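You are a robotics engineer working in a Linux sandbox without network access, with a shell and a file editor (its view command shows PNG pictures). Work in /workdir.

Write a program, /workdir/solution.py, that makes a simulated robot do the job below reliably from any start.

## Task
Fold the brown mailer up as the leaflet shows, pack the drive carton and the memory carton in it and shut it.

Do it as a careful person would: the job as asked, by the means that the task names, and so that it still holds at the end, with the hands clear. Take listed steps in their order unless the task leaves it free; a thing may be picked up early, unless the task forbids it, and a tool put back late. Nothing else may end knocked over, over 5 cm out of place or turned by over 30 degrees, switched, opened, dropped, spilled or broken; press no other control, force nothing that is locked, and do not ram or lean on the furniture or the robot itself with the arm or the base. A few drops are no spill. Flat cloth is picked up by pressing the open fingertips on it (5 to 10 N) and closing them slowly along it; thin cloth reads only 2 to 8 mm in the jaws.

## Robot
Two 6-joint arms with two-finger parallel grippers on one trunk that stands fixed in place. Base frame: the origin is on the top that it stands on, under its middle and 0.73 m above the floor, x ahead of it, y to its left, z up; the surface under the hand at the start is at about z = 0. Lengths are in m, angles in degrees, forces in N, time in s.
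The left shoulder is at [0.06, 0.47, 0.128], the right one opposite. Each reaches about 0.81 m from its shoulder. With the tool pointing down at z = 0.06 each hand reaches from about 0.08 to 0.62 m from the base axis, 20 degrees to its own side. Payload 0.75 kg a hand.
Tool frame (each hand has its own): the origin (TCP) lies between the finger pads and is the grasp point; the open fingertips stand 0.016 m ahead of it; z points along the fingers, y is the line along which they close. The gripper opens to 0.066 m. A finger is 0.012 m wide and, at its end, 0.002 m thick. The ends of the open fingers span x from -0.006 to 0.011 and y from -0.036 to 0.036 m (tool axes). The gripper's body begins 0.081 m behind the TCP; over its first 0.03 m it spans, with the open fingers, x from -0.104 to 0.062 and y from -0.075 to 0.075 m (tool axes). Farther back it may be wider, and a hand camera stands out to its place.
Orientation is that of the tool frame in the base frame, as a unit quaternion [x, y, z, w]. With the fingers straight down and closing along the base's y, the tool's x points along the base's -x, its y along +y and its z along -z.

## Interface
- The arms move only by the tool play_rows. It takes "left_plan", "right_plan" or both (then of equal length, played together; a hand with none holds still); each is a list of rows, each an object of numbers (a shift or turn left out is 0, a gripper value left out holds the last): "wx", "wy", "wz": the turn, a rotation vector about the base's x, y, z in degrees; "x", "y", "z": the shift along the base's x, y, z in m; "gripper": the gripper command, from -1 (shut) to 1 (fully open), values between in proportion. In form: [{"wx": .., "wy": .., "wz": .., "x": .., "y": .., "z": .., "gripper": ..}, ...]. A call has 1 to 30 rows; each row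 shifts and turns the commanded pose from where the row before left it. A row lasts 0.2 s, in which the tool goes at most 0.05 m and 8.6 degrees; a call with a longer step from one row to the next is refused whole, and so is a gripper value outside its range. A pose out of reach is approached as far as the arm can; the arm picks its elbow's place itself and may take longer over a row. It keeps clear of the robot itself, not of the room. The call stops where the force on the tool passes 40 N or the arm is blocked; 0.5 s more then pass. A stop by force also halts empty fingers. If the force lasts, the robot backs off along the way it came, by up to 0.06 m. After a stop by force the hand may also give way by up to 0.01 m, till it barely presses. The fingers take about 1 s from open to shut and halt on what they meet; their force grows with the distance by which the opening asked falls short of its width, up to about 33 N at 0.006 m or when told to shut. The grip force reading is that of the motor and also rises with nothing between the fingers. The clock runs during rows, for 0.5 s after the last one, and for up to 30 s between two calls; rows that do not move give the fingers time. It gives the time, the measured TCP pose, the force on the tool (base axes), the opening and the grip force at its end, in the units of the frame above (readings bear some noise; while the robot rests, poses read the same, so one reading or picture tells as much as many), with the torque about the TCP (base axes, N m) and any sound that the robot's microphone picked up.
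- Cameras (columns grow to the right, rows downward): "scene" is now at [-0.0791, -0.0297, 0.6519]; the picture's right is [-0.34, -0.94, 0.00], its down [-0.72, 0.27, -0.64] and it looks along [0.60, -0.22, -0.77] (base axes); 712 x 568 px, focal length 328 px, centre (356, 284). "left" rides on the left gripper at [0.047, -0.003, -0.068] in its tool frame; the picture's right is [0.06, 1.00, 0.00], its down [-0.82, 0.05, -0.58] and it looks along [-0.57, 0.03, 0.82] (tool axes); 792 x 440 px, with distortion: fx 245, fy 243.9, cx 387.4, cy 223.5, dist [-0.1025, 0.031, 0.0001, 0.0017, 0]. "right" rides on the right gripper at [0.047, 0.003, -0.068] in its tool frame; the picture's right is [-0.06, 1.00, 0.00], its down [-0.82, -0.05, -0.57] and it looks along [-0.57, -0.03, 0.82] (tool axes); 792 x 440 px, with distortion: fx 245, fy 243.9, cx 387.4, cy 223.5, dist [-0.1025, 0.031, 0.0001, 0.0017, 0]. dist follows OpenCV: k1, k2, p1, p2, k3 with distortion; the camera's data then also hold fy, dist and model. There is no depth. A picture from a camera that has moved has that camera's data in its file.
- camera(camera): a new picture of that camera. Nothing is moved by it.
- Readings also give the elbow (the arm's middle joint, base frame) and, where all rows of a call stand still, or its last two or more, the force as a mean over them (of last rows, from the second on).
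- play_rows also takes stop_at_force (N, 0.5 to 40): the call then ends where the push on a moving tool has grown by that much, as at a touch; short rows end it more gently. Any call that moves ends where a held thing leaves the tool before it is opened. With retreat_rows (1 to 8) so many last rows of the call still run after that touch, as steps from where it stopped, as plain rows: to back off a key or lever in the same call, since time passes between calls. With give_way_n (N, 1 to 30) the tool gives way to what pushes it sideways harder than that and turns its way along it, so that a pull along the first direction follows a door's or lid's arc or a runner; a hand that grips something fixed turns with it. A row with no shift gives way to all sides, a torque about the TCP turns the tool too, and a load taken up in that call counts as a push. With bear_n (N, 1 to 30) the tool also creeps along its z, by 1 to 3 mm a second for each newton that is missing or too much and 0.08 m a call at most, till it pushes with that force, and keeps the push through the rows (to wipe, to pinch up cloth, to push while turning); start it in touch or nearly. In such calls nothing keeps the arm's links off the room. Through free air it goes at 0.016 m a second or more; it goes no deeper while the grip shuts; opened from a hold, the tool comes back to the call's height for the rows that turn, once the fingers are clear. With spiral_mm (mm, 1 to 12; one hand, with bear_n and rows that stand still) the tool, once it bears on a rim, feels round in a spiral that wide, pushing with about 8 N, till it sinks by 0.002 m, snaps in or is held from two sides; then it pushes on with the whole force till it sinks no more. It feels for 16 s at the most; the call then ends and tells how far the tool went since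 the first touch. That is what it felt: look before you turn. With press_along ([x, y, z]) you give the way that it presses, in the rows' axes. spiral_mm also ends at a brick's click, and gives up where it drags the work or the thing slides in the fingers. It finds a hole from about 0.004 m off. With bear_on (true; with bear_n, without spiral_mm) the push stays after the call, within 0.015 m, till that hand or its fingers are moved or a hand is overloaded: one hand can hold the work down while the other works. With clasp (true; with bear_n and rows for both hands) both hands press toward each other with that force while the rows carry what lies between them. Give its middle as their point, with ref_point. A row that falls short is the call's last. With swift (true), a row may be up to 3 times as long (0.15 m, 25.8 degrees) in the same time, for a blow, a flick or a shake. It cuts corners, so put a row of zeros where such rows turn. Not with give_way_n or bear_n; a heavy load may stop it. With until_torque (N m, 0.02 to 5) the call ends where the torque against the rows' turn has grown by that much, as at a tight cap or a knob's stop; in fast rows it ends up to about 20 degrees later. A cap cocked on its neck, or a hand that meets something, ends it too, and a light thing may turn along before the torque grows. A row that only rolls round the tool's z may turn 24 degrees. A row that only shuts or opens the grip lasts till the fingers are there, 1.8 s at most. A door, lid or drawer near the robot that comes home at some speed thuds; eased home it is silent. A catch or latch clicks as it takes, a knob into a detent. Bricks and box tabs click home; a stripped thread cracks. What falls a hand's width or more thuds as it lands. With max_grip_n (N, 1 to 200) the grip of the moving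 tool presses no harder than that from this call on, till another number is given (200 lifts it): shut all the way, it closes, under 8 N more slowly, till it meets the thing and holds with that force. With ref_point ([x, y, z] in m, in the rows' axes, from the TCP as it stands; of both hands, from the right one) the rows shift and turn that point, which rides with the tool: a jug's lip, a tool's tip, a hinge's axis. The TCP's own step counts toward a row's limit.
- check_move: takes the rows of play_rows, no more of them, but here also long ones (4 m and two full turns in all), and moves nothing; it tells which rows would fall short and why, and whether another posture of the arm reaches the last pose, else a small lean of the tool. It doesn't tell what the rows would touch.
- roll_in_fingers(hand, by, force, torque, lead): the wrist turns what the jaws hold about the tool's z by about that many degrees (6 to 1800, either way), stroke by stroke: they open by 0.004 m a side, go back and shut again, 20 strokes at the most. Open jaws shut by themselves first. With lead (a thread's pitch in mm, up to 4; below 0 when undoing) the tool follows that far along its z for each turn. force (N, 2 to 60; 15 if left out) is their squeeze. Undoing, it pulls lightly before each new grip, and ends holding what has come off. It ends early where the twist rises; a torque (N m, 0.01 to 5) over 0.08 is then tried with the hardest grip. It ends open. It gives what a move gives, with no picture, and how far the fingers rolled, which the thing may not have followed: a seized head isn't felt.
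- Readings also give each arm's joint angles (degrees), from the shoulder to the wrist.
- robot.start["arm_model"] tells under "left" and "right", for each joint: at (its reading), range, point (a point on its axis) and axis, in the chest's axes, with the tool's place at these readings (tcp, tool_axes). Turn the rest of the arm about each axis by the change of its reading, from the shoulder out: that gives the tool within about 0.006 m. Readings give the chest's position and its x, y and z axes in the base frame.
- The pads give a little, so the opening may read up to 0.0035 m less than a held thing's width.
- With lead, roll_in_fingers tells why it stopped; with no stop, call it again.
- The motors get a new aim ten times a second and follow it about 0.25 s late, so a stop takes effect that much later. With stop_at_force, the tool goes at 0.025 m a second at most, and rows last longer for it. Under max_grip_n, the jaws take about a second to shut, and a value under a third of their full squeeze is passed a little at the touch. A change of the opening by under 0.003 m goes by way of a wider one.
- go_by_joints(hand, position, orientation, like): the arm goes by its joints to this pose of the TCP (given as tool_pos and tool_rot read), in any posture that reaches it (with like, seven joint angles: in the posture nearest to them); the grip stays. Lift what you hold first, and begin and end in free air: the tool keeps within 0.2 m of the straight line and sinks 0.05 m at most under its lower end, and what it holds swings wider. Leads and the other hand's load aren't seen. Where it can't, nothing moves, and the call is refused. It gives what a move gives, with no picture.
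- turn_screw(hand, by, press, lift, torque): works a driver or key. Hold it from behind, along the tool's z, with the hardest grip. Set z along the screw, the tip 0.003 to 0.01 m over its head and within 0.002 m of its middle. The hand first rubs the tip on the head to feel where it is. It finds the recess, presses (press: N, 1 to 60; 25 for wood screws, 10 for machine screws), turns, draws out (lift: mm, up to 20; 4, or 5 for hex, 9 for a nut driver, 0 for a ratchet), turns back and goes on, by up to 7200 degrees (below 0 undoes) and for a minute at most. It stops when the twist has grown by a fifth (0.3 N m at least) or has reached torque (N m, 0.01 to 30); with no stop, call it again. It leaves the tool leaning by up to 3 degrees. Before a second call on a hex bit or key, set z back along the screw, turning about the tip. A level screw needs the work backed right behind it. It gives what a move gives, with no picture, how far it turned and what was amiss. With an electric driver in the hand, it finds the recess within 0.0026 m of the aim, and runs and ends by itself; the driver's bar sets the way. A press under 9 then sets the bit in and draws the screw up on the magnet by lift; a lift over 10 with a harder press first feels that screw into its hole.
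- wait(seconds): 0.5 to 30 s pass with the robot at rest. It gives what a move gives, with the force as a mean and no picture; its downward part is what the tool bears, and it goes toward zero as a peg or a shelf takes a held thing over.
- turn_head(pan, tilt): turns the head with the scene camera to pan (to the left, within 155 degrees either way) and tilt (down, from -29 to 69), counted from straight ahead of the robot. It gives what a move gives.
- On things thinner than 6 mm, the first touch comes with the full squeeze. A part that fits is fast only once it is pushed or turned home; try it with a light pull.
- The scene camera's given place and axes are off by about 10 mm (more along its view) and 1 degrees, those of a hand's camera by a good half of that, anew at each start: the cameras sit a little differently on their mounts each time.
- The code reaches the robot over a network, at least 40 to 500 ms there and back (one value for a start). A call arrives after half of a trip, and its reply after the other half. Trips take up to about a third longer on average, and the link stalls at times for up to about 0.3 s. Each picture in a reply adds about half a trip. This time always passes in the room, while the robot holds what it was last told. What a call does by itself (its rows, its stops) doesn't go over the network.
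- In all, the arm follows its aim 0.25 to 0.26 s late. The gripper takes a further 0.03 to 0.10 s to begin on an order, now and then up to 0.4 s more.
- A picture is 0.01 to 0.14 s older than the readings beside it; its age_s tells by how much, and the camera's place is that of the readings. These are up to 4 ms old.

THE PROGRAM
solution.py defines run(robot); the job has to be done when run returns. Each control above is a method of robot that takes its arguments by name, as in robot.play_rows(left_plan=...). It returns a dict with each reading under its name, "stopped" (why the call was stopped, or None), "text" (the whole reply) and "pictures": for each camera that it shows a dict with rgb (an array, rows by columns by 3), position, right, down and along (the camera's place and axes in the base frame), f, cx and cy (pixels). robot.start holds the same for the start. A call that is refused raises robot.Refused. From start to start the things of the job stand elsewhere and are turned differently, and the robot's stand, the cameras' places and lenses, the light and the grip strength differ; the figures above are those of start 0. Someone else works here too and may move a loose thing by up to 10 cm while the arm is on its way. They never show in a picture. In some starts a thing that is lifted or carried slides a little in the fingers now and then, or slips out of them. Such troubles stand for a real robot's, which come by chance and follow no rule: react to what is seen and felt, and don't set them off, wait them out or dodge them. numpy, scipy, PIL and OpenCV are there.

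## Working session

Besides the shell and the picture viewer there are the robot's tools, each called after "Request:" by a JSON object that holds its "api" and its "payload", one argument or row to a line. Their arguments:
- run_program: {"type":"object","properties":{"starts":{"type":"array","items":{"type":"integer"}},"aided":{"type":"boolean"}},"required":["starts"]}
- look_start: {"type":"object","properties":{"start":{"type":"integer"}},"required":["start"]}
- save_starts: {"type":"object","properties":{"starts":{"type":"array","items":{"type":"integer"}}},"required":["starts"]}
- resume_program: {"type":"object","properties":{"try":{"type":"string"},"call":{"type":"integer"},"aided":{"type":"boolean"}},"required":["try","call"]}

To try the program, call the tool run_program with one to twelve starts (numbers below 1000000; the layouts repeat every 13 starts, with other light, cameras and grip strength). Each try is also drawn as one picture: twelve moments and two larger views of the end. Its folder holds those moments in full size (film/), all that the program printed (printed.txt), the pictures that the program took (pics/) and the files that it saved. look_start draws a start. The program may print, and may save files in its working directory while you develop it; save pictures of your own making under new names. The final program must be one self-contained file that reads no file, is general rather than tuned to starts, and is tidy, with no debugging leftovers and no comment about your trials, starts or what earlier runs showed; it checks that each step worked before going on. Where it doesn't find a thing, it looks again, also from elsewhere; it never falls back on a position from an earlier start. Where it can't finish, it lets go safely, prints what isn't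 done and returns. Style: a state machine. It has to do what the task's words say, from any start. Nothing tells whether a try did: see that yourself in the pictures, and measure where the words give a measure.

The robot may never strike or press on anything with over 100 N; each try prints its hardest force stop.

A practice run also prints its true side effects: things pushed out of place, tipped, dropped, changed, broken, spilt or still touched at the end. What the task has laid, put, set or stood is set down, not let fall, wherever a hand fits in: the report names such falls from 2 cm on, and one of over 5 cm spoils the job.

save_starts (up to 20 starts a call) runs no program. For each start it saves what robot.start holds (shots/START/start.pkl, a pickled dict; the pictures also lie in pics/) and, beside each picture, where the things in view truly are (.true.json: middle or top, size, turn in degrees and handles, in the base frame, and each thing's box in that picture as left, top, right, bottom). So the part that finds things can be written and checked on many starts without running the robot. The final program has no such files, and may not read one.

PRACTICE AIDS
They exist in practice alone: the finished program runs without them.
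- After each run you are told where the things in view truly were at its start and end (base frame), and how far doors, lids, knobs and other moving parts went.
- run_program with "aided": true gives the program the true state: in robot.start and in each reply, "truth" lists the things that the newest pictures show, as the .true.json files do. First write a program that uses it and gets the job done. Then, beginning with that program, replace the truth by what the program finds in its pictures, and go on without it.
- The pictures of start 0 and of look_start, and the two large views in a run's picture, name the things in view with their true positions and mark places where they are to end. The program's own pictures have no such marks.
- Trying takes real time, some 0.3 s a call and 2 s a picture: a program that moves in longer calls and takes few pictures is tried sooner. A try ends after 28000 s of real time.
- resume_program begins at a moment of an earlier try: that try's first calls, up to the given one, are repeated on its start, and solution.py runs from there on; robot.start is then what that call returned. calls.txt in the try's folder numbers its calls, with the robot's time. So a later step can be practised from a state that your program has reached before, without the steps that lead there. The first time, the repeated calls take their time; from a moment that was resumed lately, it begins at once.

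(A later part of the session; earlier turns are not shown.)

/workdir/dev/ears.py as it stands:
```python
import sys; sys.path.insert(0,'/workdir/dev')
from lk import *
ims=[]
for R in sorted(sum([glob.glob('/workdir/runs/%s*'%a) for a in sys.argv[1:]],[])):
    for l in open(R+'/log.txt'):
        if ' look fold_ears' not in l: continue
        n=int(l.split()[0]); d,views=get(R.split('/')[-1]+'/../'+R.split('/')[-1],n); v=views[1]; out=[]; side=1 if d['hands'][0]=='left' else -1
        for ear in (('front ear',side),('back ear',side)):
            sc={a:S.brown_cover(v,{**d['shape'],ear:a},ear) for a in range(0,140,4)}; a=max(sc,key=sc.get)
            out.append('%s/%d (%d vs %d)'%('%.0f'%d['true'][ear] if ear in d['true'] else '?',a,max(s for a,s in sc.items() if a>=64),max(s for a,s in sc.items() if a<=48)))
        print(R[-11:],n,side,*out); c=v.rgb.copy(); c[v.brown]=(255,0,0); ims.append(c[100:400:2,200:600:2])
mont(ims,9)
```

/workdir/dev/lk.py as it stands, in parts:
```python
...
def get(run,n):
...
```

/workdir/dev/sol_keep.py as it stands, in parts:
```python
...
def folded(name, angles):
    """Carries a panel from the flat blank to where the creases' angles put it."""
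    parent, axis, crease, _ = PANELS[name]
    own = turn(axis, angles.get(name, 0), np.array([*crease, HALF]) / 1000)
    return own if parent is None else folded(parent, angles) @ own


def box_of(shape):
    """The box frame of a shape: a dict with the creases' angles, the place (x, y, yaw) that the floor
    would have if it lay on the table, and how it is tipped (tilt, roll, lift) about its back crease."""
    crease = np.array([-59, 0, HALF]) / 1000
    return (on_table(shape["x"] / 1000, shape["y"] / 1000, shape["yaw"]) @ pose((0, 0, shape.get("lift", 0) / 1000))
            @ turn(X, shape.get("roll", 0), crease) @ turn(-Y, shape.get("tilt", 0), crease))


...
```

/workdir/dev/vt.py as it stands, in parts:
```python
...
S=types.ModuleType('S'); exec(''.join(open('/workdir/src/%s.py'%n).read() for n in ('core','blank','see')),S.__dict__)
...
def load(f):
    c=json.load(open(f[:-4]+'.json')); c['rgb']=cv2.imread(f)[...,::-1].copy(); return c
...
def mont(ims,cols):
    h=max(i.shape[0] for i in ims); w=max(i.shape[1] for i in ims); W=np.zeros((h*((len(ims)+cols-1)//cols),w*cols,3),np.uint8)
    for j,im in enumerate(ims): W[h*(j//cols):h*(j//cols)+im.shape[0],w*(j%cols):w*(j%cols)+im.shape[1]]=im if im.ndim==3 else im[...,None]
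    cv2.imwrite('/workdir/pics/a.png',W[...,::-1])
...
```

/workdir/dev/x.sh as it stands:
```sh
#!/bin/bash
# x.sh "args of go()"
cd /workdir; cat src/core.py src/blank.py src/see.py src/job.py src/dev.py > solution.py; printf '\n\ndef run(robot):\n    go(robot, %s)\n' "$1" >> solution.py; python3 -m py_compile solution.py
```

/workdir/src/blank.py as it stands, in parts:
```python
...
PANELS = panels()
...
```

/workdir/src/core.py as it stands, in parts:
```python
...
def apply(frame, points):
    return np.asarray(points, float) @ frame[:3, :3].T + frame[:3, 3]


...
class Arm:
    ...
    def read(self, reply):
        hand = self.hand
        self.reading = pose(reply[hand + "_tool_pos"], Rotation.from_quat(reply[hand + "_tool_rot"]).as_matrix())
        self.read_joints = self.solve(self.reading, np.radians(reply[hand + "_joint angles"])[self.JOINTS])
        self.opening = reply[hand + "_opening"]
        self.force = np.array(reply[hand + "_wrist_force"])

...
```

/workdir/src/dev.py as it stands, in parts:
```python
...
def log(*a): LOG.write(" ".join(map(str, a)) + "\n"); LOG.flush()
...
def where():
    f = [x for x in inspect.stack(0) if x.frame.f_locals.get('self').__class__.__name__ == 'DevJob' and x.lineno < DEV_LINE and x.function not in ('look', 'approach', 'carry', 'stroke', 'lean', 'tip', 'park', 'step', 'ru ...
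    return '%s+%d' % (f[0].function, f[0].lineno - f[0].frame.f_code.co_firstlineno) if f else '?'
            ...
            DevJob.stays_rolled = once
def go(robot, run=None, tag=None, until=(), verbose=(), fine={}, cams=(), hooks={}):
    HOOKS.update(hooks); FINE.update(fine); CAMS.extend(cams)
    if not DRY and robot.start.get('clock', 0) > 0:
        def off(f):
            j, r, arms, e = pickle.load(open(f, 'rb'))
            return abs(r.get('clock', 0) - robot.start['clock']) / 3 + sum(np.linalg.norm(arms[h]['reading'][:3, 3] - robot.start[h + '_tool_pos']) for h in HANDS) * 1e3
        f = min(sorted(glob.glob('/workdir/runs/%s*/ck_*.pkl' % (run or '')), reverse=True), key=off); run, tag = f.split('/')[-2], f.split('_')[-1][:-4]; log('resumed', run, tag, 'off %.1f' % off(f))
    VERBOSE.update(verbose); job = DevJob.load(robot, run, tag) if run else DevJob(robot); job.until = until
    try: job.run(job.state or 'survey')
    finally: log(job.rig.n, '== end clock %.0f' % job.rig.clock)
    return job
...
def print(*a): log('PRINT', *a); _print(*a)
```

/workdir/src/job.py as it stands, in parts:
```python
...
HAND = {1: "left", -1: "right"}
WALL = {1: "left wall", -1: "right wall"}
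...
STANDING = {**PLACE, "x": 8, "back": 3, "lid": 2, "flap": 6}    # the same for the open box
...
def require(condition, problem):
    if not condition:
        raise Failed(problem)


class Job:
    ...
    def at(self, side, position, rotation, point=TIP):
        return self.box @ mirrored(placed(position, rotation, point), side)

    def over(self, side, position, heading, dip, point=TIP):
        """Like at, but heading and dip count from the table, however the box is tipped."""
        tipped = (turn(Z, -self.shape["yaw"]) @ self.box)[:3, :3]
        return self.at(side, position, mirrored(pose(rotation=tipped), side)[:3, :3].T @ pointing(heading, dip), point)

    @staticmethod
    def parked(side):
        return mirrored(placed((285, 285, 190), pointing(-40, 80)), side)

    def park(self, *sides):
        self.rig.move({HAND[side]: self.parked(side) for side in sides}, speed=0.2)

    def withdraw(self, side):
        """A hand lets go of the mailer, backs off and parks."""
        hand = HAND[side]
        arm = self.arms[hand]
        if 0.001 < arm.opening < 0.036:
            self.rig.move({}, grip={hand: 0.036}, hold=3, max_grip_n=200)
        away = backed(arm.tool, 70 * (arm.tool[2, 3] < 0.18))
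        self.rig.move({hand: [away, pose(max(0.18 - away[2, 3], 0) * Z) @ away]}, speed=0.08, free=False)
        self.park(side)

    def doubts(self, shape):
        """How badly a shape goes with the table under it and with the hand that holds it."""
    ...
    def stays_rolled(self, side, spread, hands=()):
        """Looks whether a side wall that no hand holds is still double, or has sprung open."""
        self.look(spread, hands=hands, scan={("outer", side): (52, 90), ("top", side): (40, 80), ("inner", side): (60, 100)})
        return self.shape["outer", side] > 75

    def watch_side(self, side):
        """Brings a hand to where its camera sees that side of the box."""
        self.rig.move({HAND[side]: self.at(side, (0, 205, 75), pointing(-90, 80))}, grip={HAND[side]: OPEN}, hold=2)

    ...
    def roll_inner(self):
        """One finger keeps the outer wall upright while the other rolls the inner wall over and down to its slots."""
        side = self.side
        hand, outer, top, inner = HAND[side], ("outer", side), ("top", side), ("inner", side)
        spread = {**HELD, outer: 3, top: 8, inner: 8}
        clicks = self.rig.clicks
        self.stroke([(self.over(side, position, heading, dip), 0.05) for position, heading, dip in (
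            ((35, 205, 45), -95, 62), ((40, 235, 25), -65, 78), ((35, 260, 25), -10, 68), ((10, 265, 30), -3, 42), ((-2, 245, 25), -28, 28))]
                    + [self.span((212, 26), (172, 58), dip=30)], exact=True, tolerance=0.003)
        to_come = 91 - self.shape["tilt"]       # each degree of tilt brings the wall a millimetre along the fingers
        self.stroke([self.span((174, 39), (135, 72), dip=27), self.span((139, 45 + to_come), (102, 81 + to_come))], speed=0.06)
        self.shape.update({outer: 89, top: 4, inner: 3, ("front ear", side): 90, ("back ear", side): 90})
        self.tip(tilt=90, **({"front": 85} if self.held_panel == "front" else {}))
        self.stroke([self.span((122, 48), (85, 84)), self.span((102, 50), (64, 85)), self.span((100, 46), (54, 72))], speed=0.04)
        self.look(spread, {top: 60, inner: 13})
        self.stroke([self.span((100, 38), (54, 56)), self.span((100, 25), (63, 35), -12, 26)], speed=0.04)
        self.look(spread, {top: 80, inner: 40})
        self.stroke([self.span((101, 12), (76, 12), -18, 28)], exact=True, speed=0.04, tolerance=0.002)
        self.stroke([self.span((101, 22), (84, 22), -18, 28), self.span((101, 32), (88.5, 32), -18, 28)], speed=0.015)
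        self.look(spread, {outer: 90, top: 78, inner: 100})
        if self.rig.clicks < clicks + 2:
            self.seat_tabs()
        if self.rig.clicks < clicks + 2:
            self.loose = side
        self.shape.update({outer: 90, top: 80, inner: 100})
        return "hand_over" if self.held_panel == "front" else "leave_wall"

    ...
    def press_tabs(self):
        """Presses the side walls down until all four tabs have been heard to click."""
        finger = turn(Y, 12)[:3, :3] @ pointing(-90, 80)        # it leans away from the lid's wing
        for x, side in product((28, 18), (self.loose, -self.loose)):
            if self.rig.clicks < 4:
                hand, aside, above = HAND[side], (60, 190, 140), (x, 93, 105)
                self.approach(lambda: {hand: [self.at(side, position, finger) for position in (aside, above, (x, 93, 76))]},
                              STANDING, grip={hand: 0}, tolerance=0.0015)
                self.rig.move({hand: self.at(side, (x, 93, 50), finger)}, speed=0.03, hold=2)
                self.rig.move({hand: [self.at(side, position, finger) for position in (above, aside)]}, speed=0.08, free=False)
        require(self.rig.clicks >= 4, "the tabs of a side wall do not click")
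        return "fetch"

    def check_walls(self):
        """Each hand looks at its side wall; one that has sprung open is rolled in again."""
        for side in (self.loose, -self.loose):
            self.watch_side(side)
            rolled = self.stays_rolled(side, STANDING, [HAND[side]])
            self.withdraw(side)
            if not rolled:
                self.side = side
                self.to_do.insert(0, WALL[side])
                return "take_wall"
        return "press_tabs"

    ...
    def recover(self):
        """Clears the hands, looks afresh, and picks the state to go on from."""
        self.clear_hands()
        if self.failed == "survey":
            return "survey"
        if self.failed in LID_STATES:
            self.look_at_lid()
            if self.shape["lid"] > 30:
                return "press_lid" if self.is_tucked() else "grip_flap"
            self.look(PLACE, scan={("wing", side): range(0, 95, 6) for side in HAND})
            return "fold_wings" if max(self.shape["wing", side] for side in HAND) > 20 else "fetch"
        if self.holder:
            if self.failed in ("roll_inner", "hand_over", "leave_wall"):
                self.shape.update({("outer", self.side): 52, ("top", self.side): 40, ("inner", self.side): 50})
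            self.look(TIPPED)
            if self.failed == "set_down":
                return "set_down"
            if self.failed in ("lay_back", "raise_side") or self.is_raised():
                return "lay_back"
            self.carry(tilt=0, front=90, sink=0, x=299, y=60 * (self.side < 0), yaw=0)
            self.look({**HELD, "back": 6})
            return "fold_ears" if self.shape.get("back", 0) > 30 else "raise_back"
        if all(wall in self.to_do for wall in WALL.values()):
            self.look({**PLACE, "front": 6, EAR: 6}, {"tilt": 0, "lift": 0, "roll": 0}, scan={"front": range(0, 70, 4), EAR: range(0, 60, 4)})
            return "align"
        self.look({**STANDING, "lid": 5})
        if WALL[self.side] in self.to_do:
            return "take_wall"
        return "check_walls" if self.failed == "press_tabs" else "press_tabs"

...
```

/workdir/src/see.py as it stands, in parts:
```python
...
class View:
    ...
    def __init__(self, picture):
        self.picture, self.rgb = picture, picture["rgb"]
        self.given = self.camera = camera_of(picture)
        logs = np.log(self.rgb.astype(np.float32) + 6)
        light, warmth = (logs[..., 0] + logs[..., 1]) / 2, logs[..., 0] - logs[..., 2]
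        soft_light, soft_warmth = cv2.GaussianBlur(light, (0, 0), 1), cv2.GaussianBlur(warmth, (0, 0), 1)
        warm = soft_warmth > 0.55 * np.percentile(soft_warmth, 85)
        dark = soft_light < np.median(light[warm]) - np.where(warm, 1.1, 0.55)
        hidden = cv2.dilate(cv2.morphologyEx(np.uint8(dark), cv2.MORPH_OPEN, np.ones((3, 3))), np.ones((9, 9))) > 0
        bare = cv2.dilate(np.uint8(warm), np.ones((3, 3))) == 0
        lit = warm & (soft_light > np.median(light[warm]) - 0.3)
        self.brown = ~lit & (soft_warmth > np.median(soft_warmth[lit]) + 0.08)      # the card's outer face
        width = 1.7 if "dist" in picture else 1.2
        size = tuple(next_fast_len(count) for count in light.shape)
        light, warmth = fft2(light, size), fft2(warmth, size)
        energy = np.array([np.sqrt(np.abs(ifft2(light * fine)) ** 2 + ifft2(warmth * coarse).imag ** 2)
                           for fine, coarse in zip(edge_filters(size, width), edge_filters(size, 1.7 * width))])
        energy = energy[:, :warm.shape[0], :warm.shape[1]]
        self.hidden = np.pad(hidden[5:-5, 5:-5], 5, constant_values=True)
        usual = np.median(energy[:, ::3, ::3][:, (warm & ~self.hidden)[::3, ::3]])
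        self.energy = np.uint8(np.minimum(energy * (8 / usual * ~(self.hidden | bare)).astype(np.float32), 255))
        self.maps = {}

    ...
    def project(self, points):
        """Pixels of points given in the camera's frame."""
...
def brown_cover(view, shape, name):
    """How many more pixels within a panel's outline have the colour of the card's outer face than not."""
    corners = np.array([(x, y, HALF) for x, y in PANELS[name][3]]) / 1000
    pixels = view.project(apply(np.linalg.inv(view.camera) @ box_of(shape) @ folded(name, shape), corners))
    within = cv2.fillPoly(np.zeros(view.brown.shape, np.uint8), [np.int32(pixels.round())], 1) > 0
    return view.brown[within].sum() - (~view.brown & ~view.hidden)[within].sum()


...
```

```bash
cd /workdir && cat > /tmp/e.py <<'EOF'
import sys; sys.path.insert(0,'/workdir/dev')
from lk import *
ims=[]
for n in (150,176):
    d,views=get('105_start116',n); v=views[1]
    ear=('front ear',1)
    print({a:int(S.brown_cover(v,{**d['shape'],ear:a},ear)) for a in range(40,120,4)})
    c=v.rgb.copy(); c[v.brown]=(255,0,0)
    for a,col in ((64,(0,255,0)),(87,(0,0,255))):
        sh={**d['shape'],ear:a}; co=np.array([(x,y,S.HALF) for x,y in S.PANELS[ear][3]])/1000
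        px=v.project(S.apply(np.linalg.inv(v.camera)@S.box_of(sh)@S.folded(ear,sh),co)); cv2.polylines(c,[np.int32(px)],True,col,1)
    ims+=[v.rgb[80:420,170:620],c[80:420,170:620]]
mont(ims,2)
EOF
python3 /tmp/e.py; python3 dev/ears.py 100 102 104 105 2>&1 | awk '{print}' | cut -c1-90 | awk '{split($4,a,"/"); split($8,b,"/"); if (a[2]<74 || b[2]<74) print}' | head -30; python3 /tmp/e.py >/dev/null
```

```text
{40: -369, 44: -447, 48: -496, 52: -558, 56: -645, 60: -721, 64: -788, 68: -879, 72: -933, 76: -958, 80: -1052, 84: -1270, 88: -1470, 92: -1723, 96: -1879, 100: -2010, 104: -2141, 108: -2252, 112: -2340, 116: -2393}
{40: 512, 44: 724, 48: 981, 52: 1269, 56: 1532, 60: 1776, 64: 2053, 68: 2368, 72: 2624, 76: 2858, 80: 3055, 84: 3192, 88: 3245, 92: 3176, 96: 3042, 100: 2887, 104: 2760, 108: 2635, 112: 2476, 116: 2353}
102_start82 104 -1 92/96 (3713 vs 873) 8/36 (-2637 vs -216)
102_start82 113 -1 92/92 (3598 vs 1206) 81/72 (1919 vs 484)
05_start116 150 1 ?/28 (-788 vs -88) ?/88 (1252 vs 347)
05_start116 158 1 ?/64 (7 vs -76) ?/88 (1385 vs 575)
05_start116 164 1 ?/64 (-26 vs -67) ?/84 (956 vs 386)
```

View /workdir/pics/a.png

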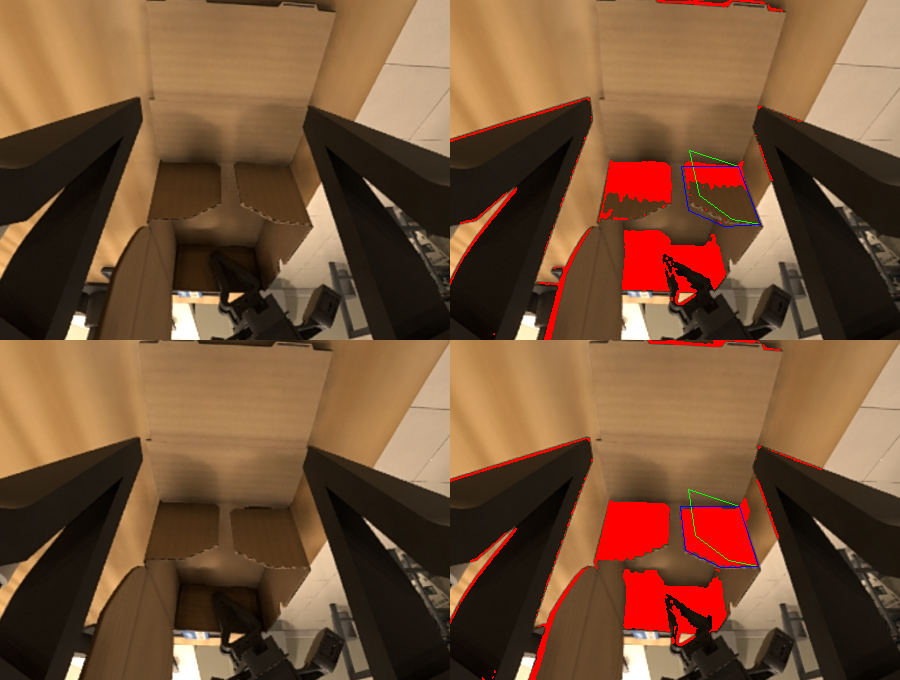

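```bash
cd /workdir && cat dev/lk.py | head -20; cat > /tmp/e2.py <<'EOF'
import sys; sys.path.insert(0,'/workdir/dev')
from lk import *
out=[]
for R in sorted(glob.glob('/workdir/runs/0[89]*')+glob.glob('/workdir/runs/10*')):
    try: L=open(R+'/log.txt').readlines()
    except: continue
    for l in L:
        if ' look fold_ears' not in l: continue
        n=int(l.split()[0])
        try: d,views=get(R.split('/')[-1],n)
        except Exception as e: continue
        if not d['hands']: continue
        v=views[1]; out.append(dict(run=R.split('/')[-1],n=n,pic={k:v.picture[k] for k in v.picture},camera=v.camera,shape=d['shape'],true=d['true'],side=1 if d['hands'][0]=='left' else -1))
pickle.dump(out,open('/tmp/earviews.pkl','wb')); print(len(out))
EOF
time python3 /tmp/e2.py
```

```text
"""replays a look offline: lk.py run_dir call"""
import sys; sys.path.insert(0,'/workdir/dev')
from vt import *
def get(run,n):
    d=pickle.load(open(sorted(glob.glob('/workdir/runs/%s*/look_%03d.pkl'%(run,n)))[0],'rb')); R=sorted(glob.glob('/workdir/runs/%s*'%run))[0]
    cams=[int(l.split()[0]) for l in open(R+'/calls.txt') if 'camera' in l]; fs=sorted(f for f in glob.glob(R+'/pics/*.png') if '/000_' not in f)
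    if 'cameras' in d: fs=fs[len(fs)-len(cams):] if len(fs)>len(cams) else fs
    k=len(d.get('cameras',[])) or 1+len(d['hands']); ck=sorted(glob.glob(R+'/ck_*.pkl'),key=lambda f:int(f.split('_')[-1][:-4])); n0=int(ck[0].split('_')[-1][:-4]); cams=[c for c in cams if c>n0]
    i=cams.index(n); fs=fs[len(fs)-len(cams):]; views=[S.View(load(f)) for f in fs[i-k+1:i+1]]
    for j,v in enumerate(views):
        if 'cameras' in d: v.camera=d['cameras'][j]
        elif j==0: v.camera=v.given@d['errors']['scene']
        else:
            h=d['hands'][j-1]; a=S.Arm.__new__(S.Arm); a.__dict__.update(pickle.load(open(ck[-1],'rb'))[2][h]); v.camera=a.chain(d['joints'][h]+a.offset)[0]@d['mounts'][h]@d['errors'][h]
    return d,views
if __name__=='__main__':
    d,views=get(sys.argv[1],int(sys.argv[2])); T={**d['shape'],**{k:v for k,v in d['true'].items() if k in S.CREASES}}
    print(d['where'],'fit',S.agreement(views,d['shape']),'true',S.agreement(views,T))
    for name,angles in (d['scan'] or {}).items():
        for v in views: print(name,[(a,int(S.evidence([v],{**d["shape"],name:a},2))) for a in angles])
277
real	1m59.188s
user	1m36.682s
sys	0m21.658s
```

```bash
cd /workdir && cat > /tmp/e3.py <<'EOF'
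import sys; sys.path.insert(0,'/workdir/dev')
from vt import *
D=pickle.load(open('/tmp/earviews.pkl','rb'))
class V(S.View):
    def __init__(s,d): s.picture=d['pic']; s.rgb=d['pic']['rgb']; s.camera=d['camera']
def mask(v,shape,name,shrink=.8):
    co=np.array([(x,y,S.HALF) for x,y in S.PANELS[name][3]])/1000; co=co.mean(0)+(co-co.mean(0))*shrink
    px=v.project(S.apply(np.linalg.inv(v.camera)@S.box_of(shape)@S.folded(name,shape),co))
    return cv2.fillPoly(np.zeros(v.rgb.shape[:2],np.uint8),[np.int32(px.round())],1)>0
rows=[]
for d in D:
    v=V(d); side=d['side']; logs=np.log(v.rgb.astype(np.float32)+6); light=cv2.GaussianBlur((logs[...,0]+logs[...,1])/2,(0,0),1); w=cv2.GaussianBlur(logs[...,0]-logs[...,2],(0,0),1)
    warm=w>.55*np.percentile(w,85); ml=np.median(light[warm]); lit=warm&(light>ml-.3); mw=np.median(w[lit])
    sh={**d['shape']}; r=[]
    ears=[('front ear',side),('back ear',side)]
    tr=[d['true'].get(e,np.nan) for e in ears]
    m=mask(v,sh,('outer',side)); ol,ow=np.median(light[m]),np.median(w[m]); o90=np.percentile(w[m],95)
    for e,t in zip(ears,tr):
        m=mask(v,{**sh,e:t if t==t else sh.get(e,80)},e,.7); r+=[t,np.percentile(light[m],85)-ml,np.percentile(w[m],15)-mw,np.percentile(light[m],85)-ol,np.percentile(w[m],15)-ow]
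    rows.append(r+[o90-ow,ow-mw,side])
A=np.array(rows); np.set_printoptions(precision=2,suppress=True)
print('cols: true, light-ml, w-mw, light-outer, w-outer (front), same (back), o95-ow, ow-mw')
good=~(A[:,0]<66)&~(A[:,5]<66)
for p in (0,1,5,50,95,99,100): print(p,np.nanpercentile(A[good],p,axis=0))
print((~good).sum()); 
for d,a in zip(D,A):
    if d['run']=='105_start116' or (a[0]<66 or a[5]<66): print(d['run'],d['n'],a)
EOF
python3 /tmp/e3.py
```

```text
Traceback (most recent call last):
  File "/tmp/e3.py", line 19, in <module>
    m=mask(v,{**sh,e:t if t==t else sh.get(e,80)},e,.7); r+=[t,np.percentile(light[m],85)-ml,np.percentile(w[m],15)-mw,np.percentile(light[m],85)-ol,np.percentile(w[m],15)-ow]
                                                               ~~~~~~~~~~~~~^^^^^^^^^^^^^
IndexError: index -1 is out of bounds for axis 0 with size 0
```

```bash
cd /workdir && python3 - <<'EOF'
import pickle
D=pickle.load(open('/tmp/earviews.pkl','rb'))
D=[d for d in D if d['run']>='087']
pickle.dump(D,open('/tmp/earviews.pkl','wb')); print(len(D))
EOF
python3 /tmp/e3.py 2>&1 | tail -30
```

```text
234
cols: true, light-ml, w-mw, light-outer, w-outer (front), same (back), o95-ow, ow-mw
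0 [77.2  -0.88 -0.08 -0.93 -0.02 69.9  -0.79 -0.36 -0.85 -0.26  0.02 -0.1  -1.  ]
1 [77.79 -0.82 -0.07 -0.92 -0.01 73.28 -0.78 -0.33 -0.83 -0.24  0.02 -0.1  -1.  ]
5 [80.61 -0.76  0.14 -0.85  0.22 74.08 -0.75 -0.28 -0.8  -0.2   0.02 -0.09 -1.  ]
50 [87.1  -0.64  0.25 -0.68  0.32 76.55 -0.64  0.31 -0.68  0.37  0.03 -0.07 -1.  ]
95 [93.37 -0.39  0.33 -0.5   0.39 85.61 -0.42  0.39 -0.55  0.45  0.04 -0.04  1.  ]
99 [94.18 -0.01  0.35  0.01  0.41 92.6  -0.28  0.43 -0.49  0.48  0.05 -0.02  1.  ]
100 [94.9   0.02  0.36  0.04  0.42 92.7  -0.23  0.44 -0.2   0.51  0.07 -0.    1.  ]
4
092_start20 197 [  nan  0.11 -0.07  0.09 -0.02 47.8   0.28  0.05  0.26  0.1   0.22 -0.05  1.  ]
092_start20 219 [  nan -0.11 -0.06 -0.24 -0.   63.1   0.43 -0.07  0.3  -0.    0.01 -0.06  1.  ]
092_start22 217 [82.4  -0.09  0.2  -0.48  0.22  9.7   0.01 -0.02 -0.39 -0.    0.17 -0.02  1.  ]
102_start82 104 [91.9  -0.6   0.18 -0.73  0.23  7.7  -0.26 -0.24 -0.39 -0.18  0.02 -0.06 -1.  ]
105_start116 95 [92.7  -0.71  0.18 -0.68  0.28 73.1  -0.71 -0.34 -0.67 -0.25  0.03 -0.09 -1.  ]
105_start116 150 [  nan -0.21  0.24 -0.42  0.3    nan -0.28  0.3  -0.49  0.36  0.04 -0.06  1.  ]
105_start116 158 [  nan -0.25  0.26 -0.47  0.32   nan -0.29  0.29 -0.51  0.35  0.04 -0.06  1.  ]
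105_start116 164 [  nan -0.24  0.28 -0.5   0.34   nan -0.27  0.3  -0.53  0.37  0.05 -0.07  1.  ]
105_start116 176 [  nan -0.34  0.27 -0.49  0.33   nan -0.37  0.29 -0.51  0.35  0.03 -0.07  1.  ]
```

```bash
cd /workdir && cat > /tmp/e4.py <<'EOF'
import sys; sys.path.insert(0,'/workdir/dev')
from vt import *
D=pickle.load(open('/tmp/earviews.pkl','rb'))
class V(S.View):
    def __init__(s,d): s.picture=d['pic']; s.rgb=d['pic']['rgb']; s.camera=d['camera']
def mask(v,shape,name):
    co=np.array([(x,y,S.HALF) for x,y in S.PANELS[name][3]])/1000
    px=v.project(S.apply(np.linalg.inv(v.camera)@S.box_of(shape)@S.folded(name,shape),co))
    return cv2.fillPoly(np.zeros(v.rgb.shape[:2],np.uint8),[np.int32(px.round())],1)>0
rows=[]; names=[]
for d in D:
    v=V(d); side=d['side']; logs=np.log(v.rgb.astype(np.float32)+6); raw=(logs[...,0]+logs[...,1])/2; light=cv2.GaussianBlur(raw,(0,0),1); w=cv2.GaussianBlur(logs[...,0]-logs[...,2],(0,0),1)
    warm=w>.55*np.percentile(w,85); ml=np.median(raw[warm]); lit=warm&(light>ml-.3)
    dark=light<ml-np.where(warm,1.1,.55); hid=cv2.dilate(cv2.morphologyEx(np.uint8(dark),cv2.MORPH_OPEN,np.ones((3,3))),np.ones((9,9)))>0
    sh=d['shape']; m=mask(v,sh,('outer',side)); ol,ow=np.median(light[m]),np.median(w[m])
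    B=[~lit&(w>np.median(w[lit])+.08),(light<ol-.25)&(w>ow+.13),(light<ol-.2)&(w>ow+.15),(light<ml-.1)&(w>np.median(w[lit])+.08)]
    Vt=[b*1-(~b&~hid) for b in B]
    for e in [('front ear',side),('back ear',side)]:
        ms={a:mask(v,{**sh,e:a},e) for a in range(0,140,4)}; r=[d['true'].get(e,np.nan)]
        for vt in Vt:
            sc={a:vt[m].sum() for a,m in ms.items()}; r+=[max(sc,key=sc.get),max(s for a,s in sc.items() if a>66)-max(s for a,s in sc.items() if a<=66)]
        rows.append(r); names.append((d['run'],d['n'],e))
A=np.array(rows,float); pickle.dump((names,A),open('/tmp/ea.pkl','wb'))
for k in range(4):
    a=A[:,1+2*k]; t=A[:,0]; ok=t>66; print(k,'false low',(a[ok]<=66).sum(),'of',ok.sum(),'false high',(a[t<=66]>66).sum(),'of',(t<=66).sum(),'unknown low',(a[np.isnan(t)]<=66).sum(),'err',np.nanmean(a[ok]-t[ok]).round(1),np.nanstd(a[ok]-t[ok]).round(1),'margin',np.percentile(A[ok,2+2*k],[0,1,5,50]))
for n,a in zip(names,A):
    if a[1::2].min()<=66 or a[0]<=66: print(n,a)
EOF
python3 /tmp/e4.py
```

```text
0 false low 1 of 263 false high 0 of 4 unknown low 10 err 0.3 5.9 margin [-1955.    459.5   677.8   952. ]
1 false low 0 of 263 false high 0 of 4 unknown low 7 err 0.7 4.3 margin [ 120.   459.8  732.3 1010. ]
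2 false low 0 of 263 false high 0 of 4 unknown low 7 err 0.5 4.5 margin [120.  444.6 692.  980. ]
3 false low 0 of 263 false high 0 of 4 unknown low 7 err 0.4 4.7 margin [114.  459.5 677.8 952. ]
('092_start20', 197, ('front ear', 1)) [   nan    28. -2354.    28. -2356.    28. -2405.    28. -2354.]
('092_start20', 197, ('back ear', 1)) [   47.8    24.  -1101.     24.  -1057.     24.  -1019.     24.   -937. ]
('092_start20', 219, ('front ear', 1)) [   nan    20. -1279.    20.  -965.    20. -1021.    20.  -993.]
('092_start20', 219, ('back ear', 1)) [   63.1    28.  -2685.     28.  -2597.     28.  -2597.     28.  -2597. ]
('092_start22', 217, ('front ear', 1)) [   82.4    24.  -1955.     72.    120.     72.    120.     68.    114. ]
('092_start22', 217, ('back ear', 1)) [    9.7    24.  -1764.     24.  -1538.     24.  -2430.     24.   -674. ]
('092_start25', 244, ('front ear', 1)) [   nan    20. -2240.    20. -2236.    20. -2242.    20. -2240.]
('092_start25', 250, ('front ear', 1)) [   nan    20. -2322.    20. -2320.    20. -2324.    20. -2322.]
('092_start25', 256, ('front ear', 1)) [   nan    24. -2184.    24. -2183.    24. -2185.    24. -2184.]
('092_start25', 269, ('front ear', 1)) [   nan    28. -2053.    28. -2041.    28. -2053.    28. -2053.]
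('092_start25', 275, ('front ear', 1)) [   nan    20. -1698.    20. -1695.    20. -1699.    20. -1698.]
('102_start82', 104, ('back ear', -1)) [    7.7    36.  -2818.     36.  -2814.     36.  -2822.     36.  -2818. ]
('105_start116', 150, ('front ear', 1)) [  nan   28. -791.   76.  756.   76.  734.   76.  714.]
('105_start116', 158, ('front ear', 1)) [  nan   64.  -30.   84. 1317.   84. 1283.   84. 1265.]
('105_start116', 164, ('front ear', 1)) [  nan   64.  -49.   88. 1319.   88. 1295.   88. 1263.]
```

```bash
cd /workdir && cp src/see.py dev/see_103.py && python3 - <<'EOF'
s=open('src/see.py').read()
def rep(a,b):
    global s
    assert s.count(a)==1,(s.count(a),a)
    s=s.replace(a,b)
rep('''        dark = soft_light < np.median(light[warm]) - np.where(warm, 1.1, 0.55)
''','''        shade = np.median(light[warm]) - soft_light
        dark = shade > np.where(warm, 1.1, 0.55)
''')
rep('''        lit = warm & (soft_light > np.median(light[warm]) - 0.3)
        self.brown = ~lit & (soft_warmth > np.median(soft_warmth[lit]) + 0.08)      # the card's outer face
''','''        self.brown = (shade > 0.1) & (soft_warmth > np.median(soft_warmth[warm & (shade < 0.3)]) + 0.08)    # the card's outer face
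''')
open('src/see.py','w').write(s)
s=open('src/job.py').read()
a=s.index('    def check_walls(self):'); b=s.index('    @staticmethod\n    def locate')
s=s[:a]+'''    def pick_wall(self):
        """Picks the wall to roll in again: the one that was not heard to click, unless the other has sprung open."""
        other = -self.loose
        self.watch_side(other)
        self.side = self.loose if self.stays_rolled(other, STANDING, [HAND[other]]) else other
        self.to_do.insert(0, WALL[self.side])
        self.park(other)
        return "take_wall"

'''+s[b:]
rep('return "check_walls" if self.failed','return "pick_wall" if self.failed')
rep('''        if self.rig.clicks < clicks + 2:
            self.loose = side
''','''        self.loose = side if self.rig.clicks < clicks + 2 else -side
''')
rep('''            if self.rig.clicks < 4:
                hand, aside, above = HAND[side], (60, 190, 140), (x, 93, 105)
''','''            hand, aside, above, clicks = HAND[side], (60, 190, 140), (x, 93, 105), self.rig.clicks
            if clicks < 4:
''')
rep('''speed=0.08, free=False)
        require(self.rig.clicks >= 4,''','''speed=0.08, free=False)
            if self.rig.clicks > clicks:
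                self.loose = -side
        require(self.rig.clicks >= 4,''')
open('src/job.py','w').write(s)
s=open('src/dev.py').read()
s=s.replace('''def go(robot,''','''def deaf(job):
    """test hook: pretends that one wall has not clicked, until it has been rolled again"""
    if not hasattr(job, 'fake'):
        job.fake = 1; job.rig.clicks -= 2; job.loose = -1 if int(job.rig.robot.start['pictures']['scene']['rgb'].sum()) % 10 < 7 else 1; log('deaf', job.loose)
    elif job.fake: job.fake = 0; job.rig.clicks += 2
def go(robot,''')
open('src/dev.py','w').write(s)
EOF
grep -n "def press_tabs" -A 26 src/job.py; dev/x.sh "hooks={'press_tabs': deaf}"
```

```text
544:    def press_tabs(self):
545-        """Presses the side walls down until all four tabs have been heard to click."""
546-        finger = turn(Y, 12)[:3, :3] @ pointing(-90, 80)        # it leans away from the lid's wing
547-        for x, side in product((28, 18), (self.loose, -self.loose)):
548-            hand, aside, above, clicks = HAND[side], (60, 190, 140), (x, 93, 105), self.rig.clicks
549-            if clicks < 4:
550-                self.approach(lambda: {hand: [self.at(side, position, finger) for position in (aside, above, (x, 93, 76))]},
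551-                              STANDING, grip={hand: 0}, tolerance=0.0015)
552-                self.rig.move({hand: self.at(side, (x, 93, 50), finger)}, speed=0.03, hold=2)
553-                self.rig.move({hand: [self.at(side, position, finger) for position in (above, aside)]}, speed=0.08, free=False)
554-            if self.rig.clicks > clicks:
555-                self.loose = -side
556-        require(self.rig.clicks >= 4, "the tabs of a side wall do not click")
557-        return "fetch"
558-
559-    def pick_wall(self):
560-        """Picks the wall to roll in again: the one that was not heard to click, unless the other has sprung open."""
561-        other = -self.loose
562-        self.watch_side(other)
563-        self.side = self.loose if self.stays_rolled(other, STANDING, [HAND[other]]) else other
564-        self.to_do.insert(0, WALL[self.side])
565-        self.park(other)
566-        return "take_wall"
567-
568-    @staticmethod
569-    def locate(carton, view):
570-        place = find_carton(view, carton)
```

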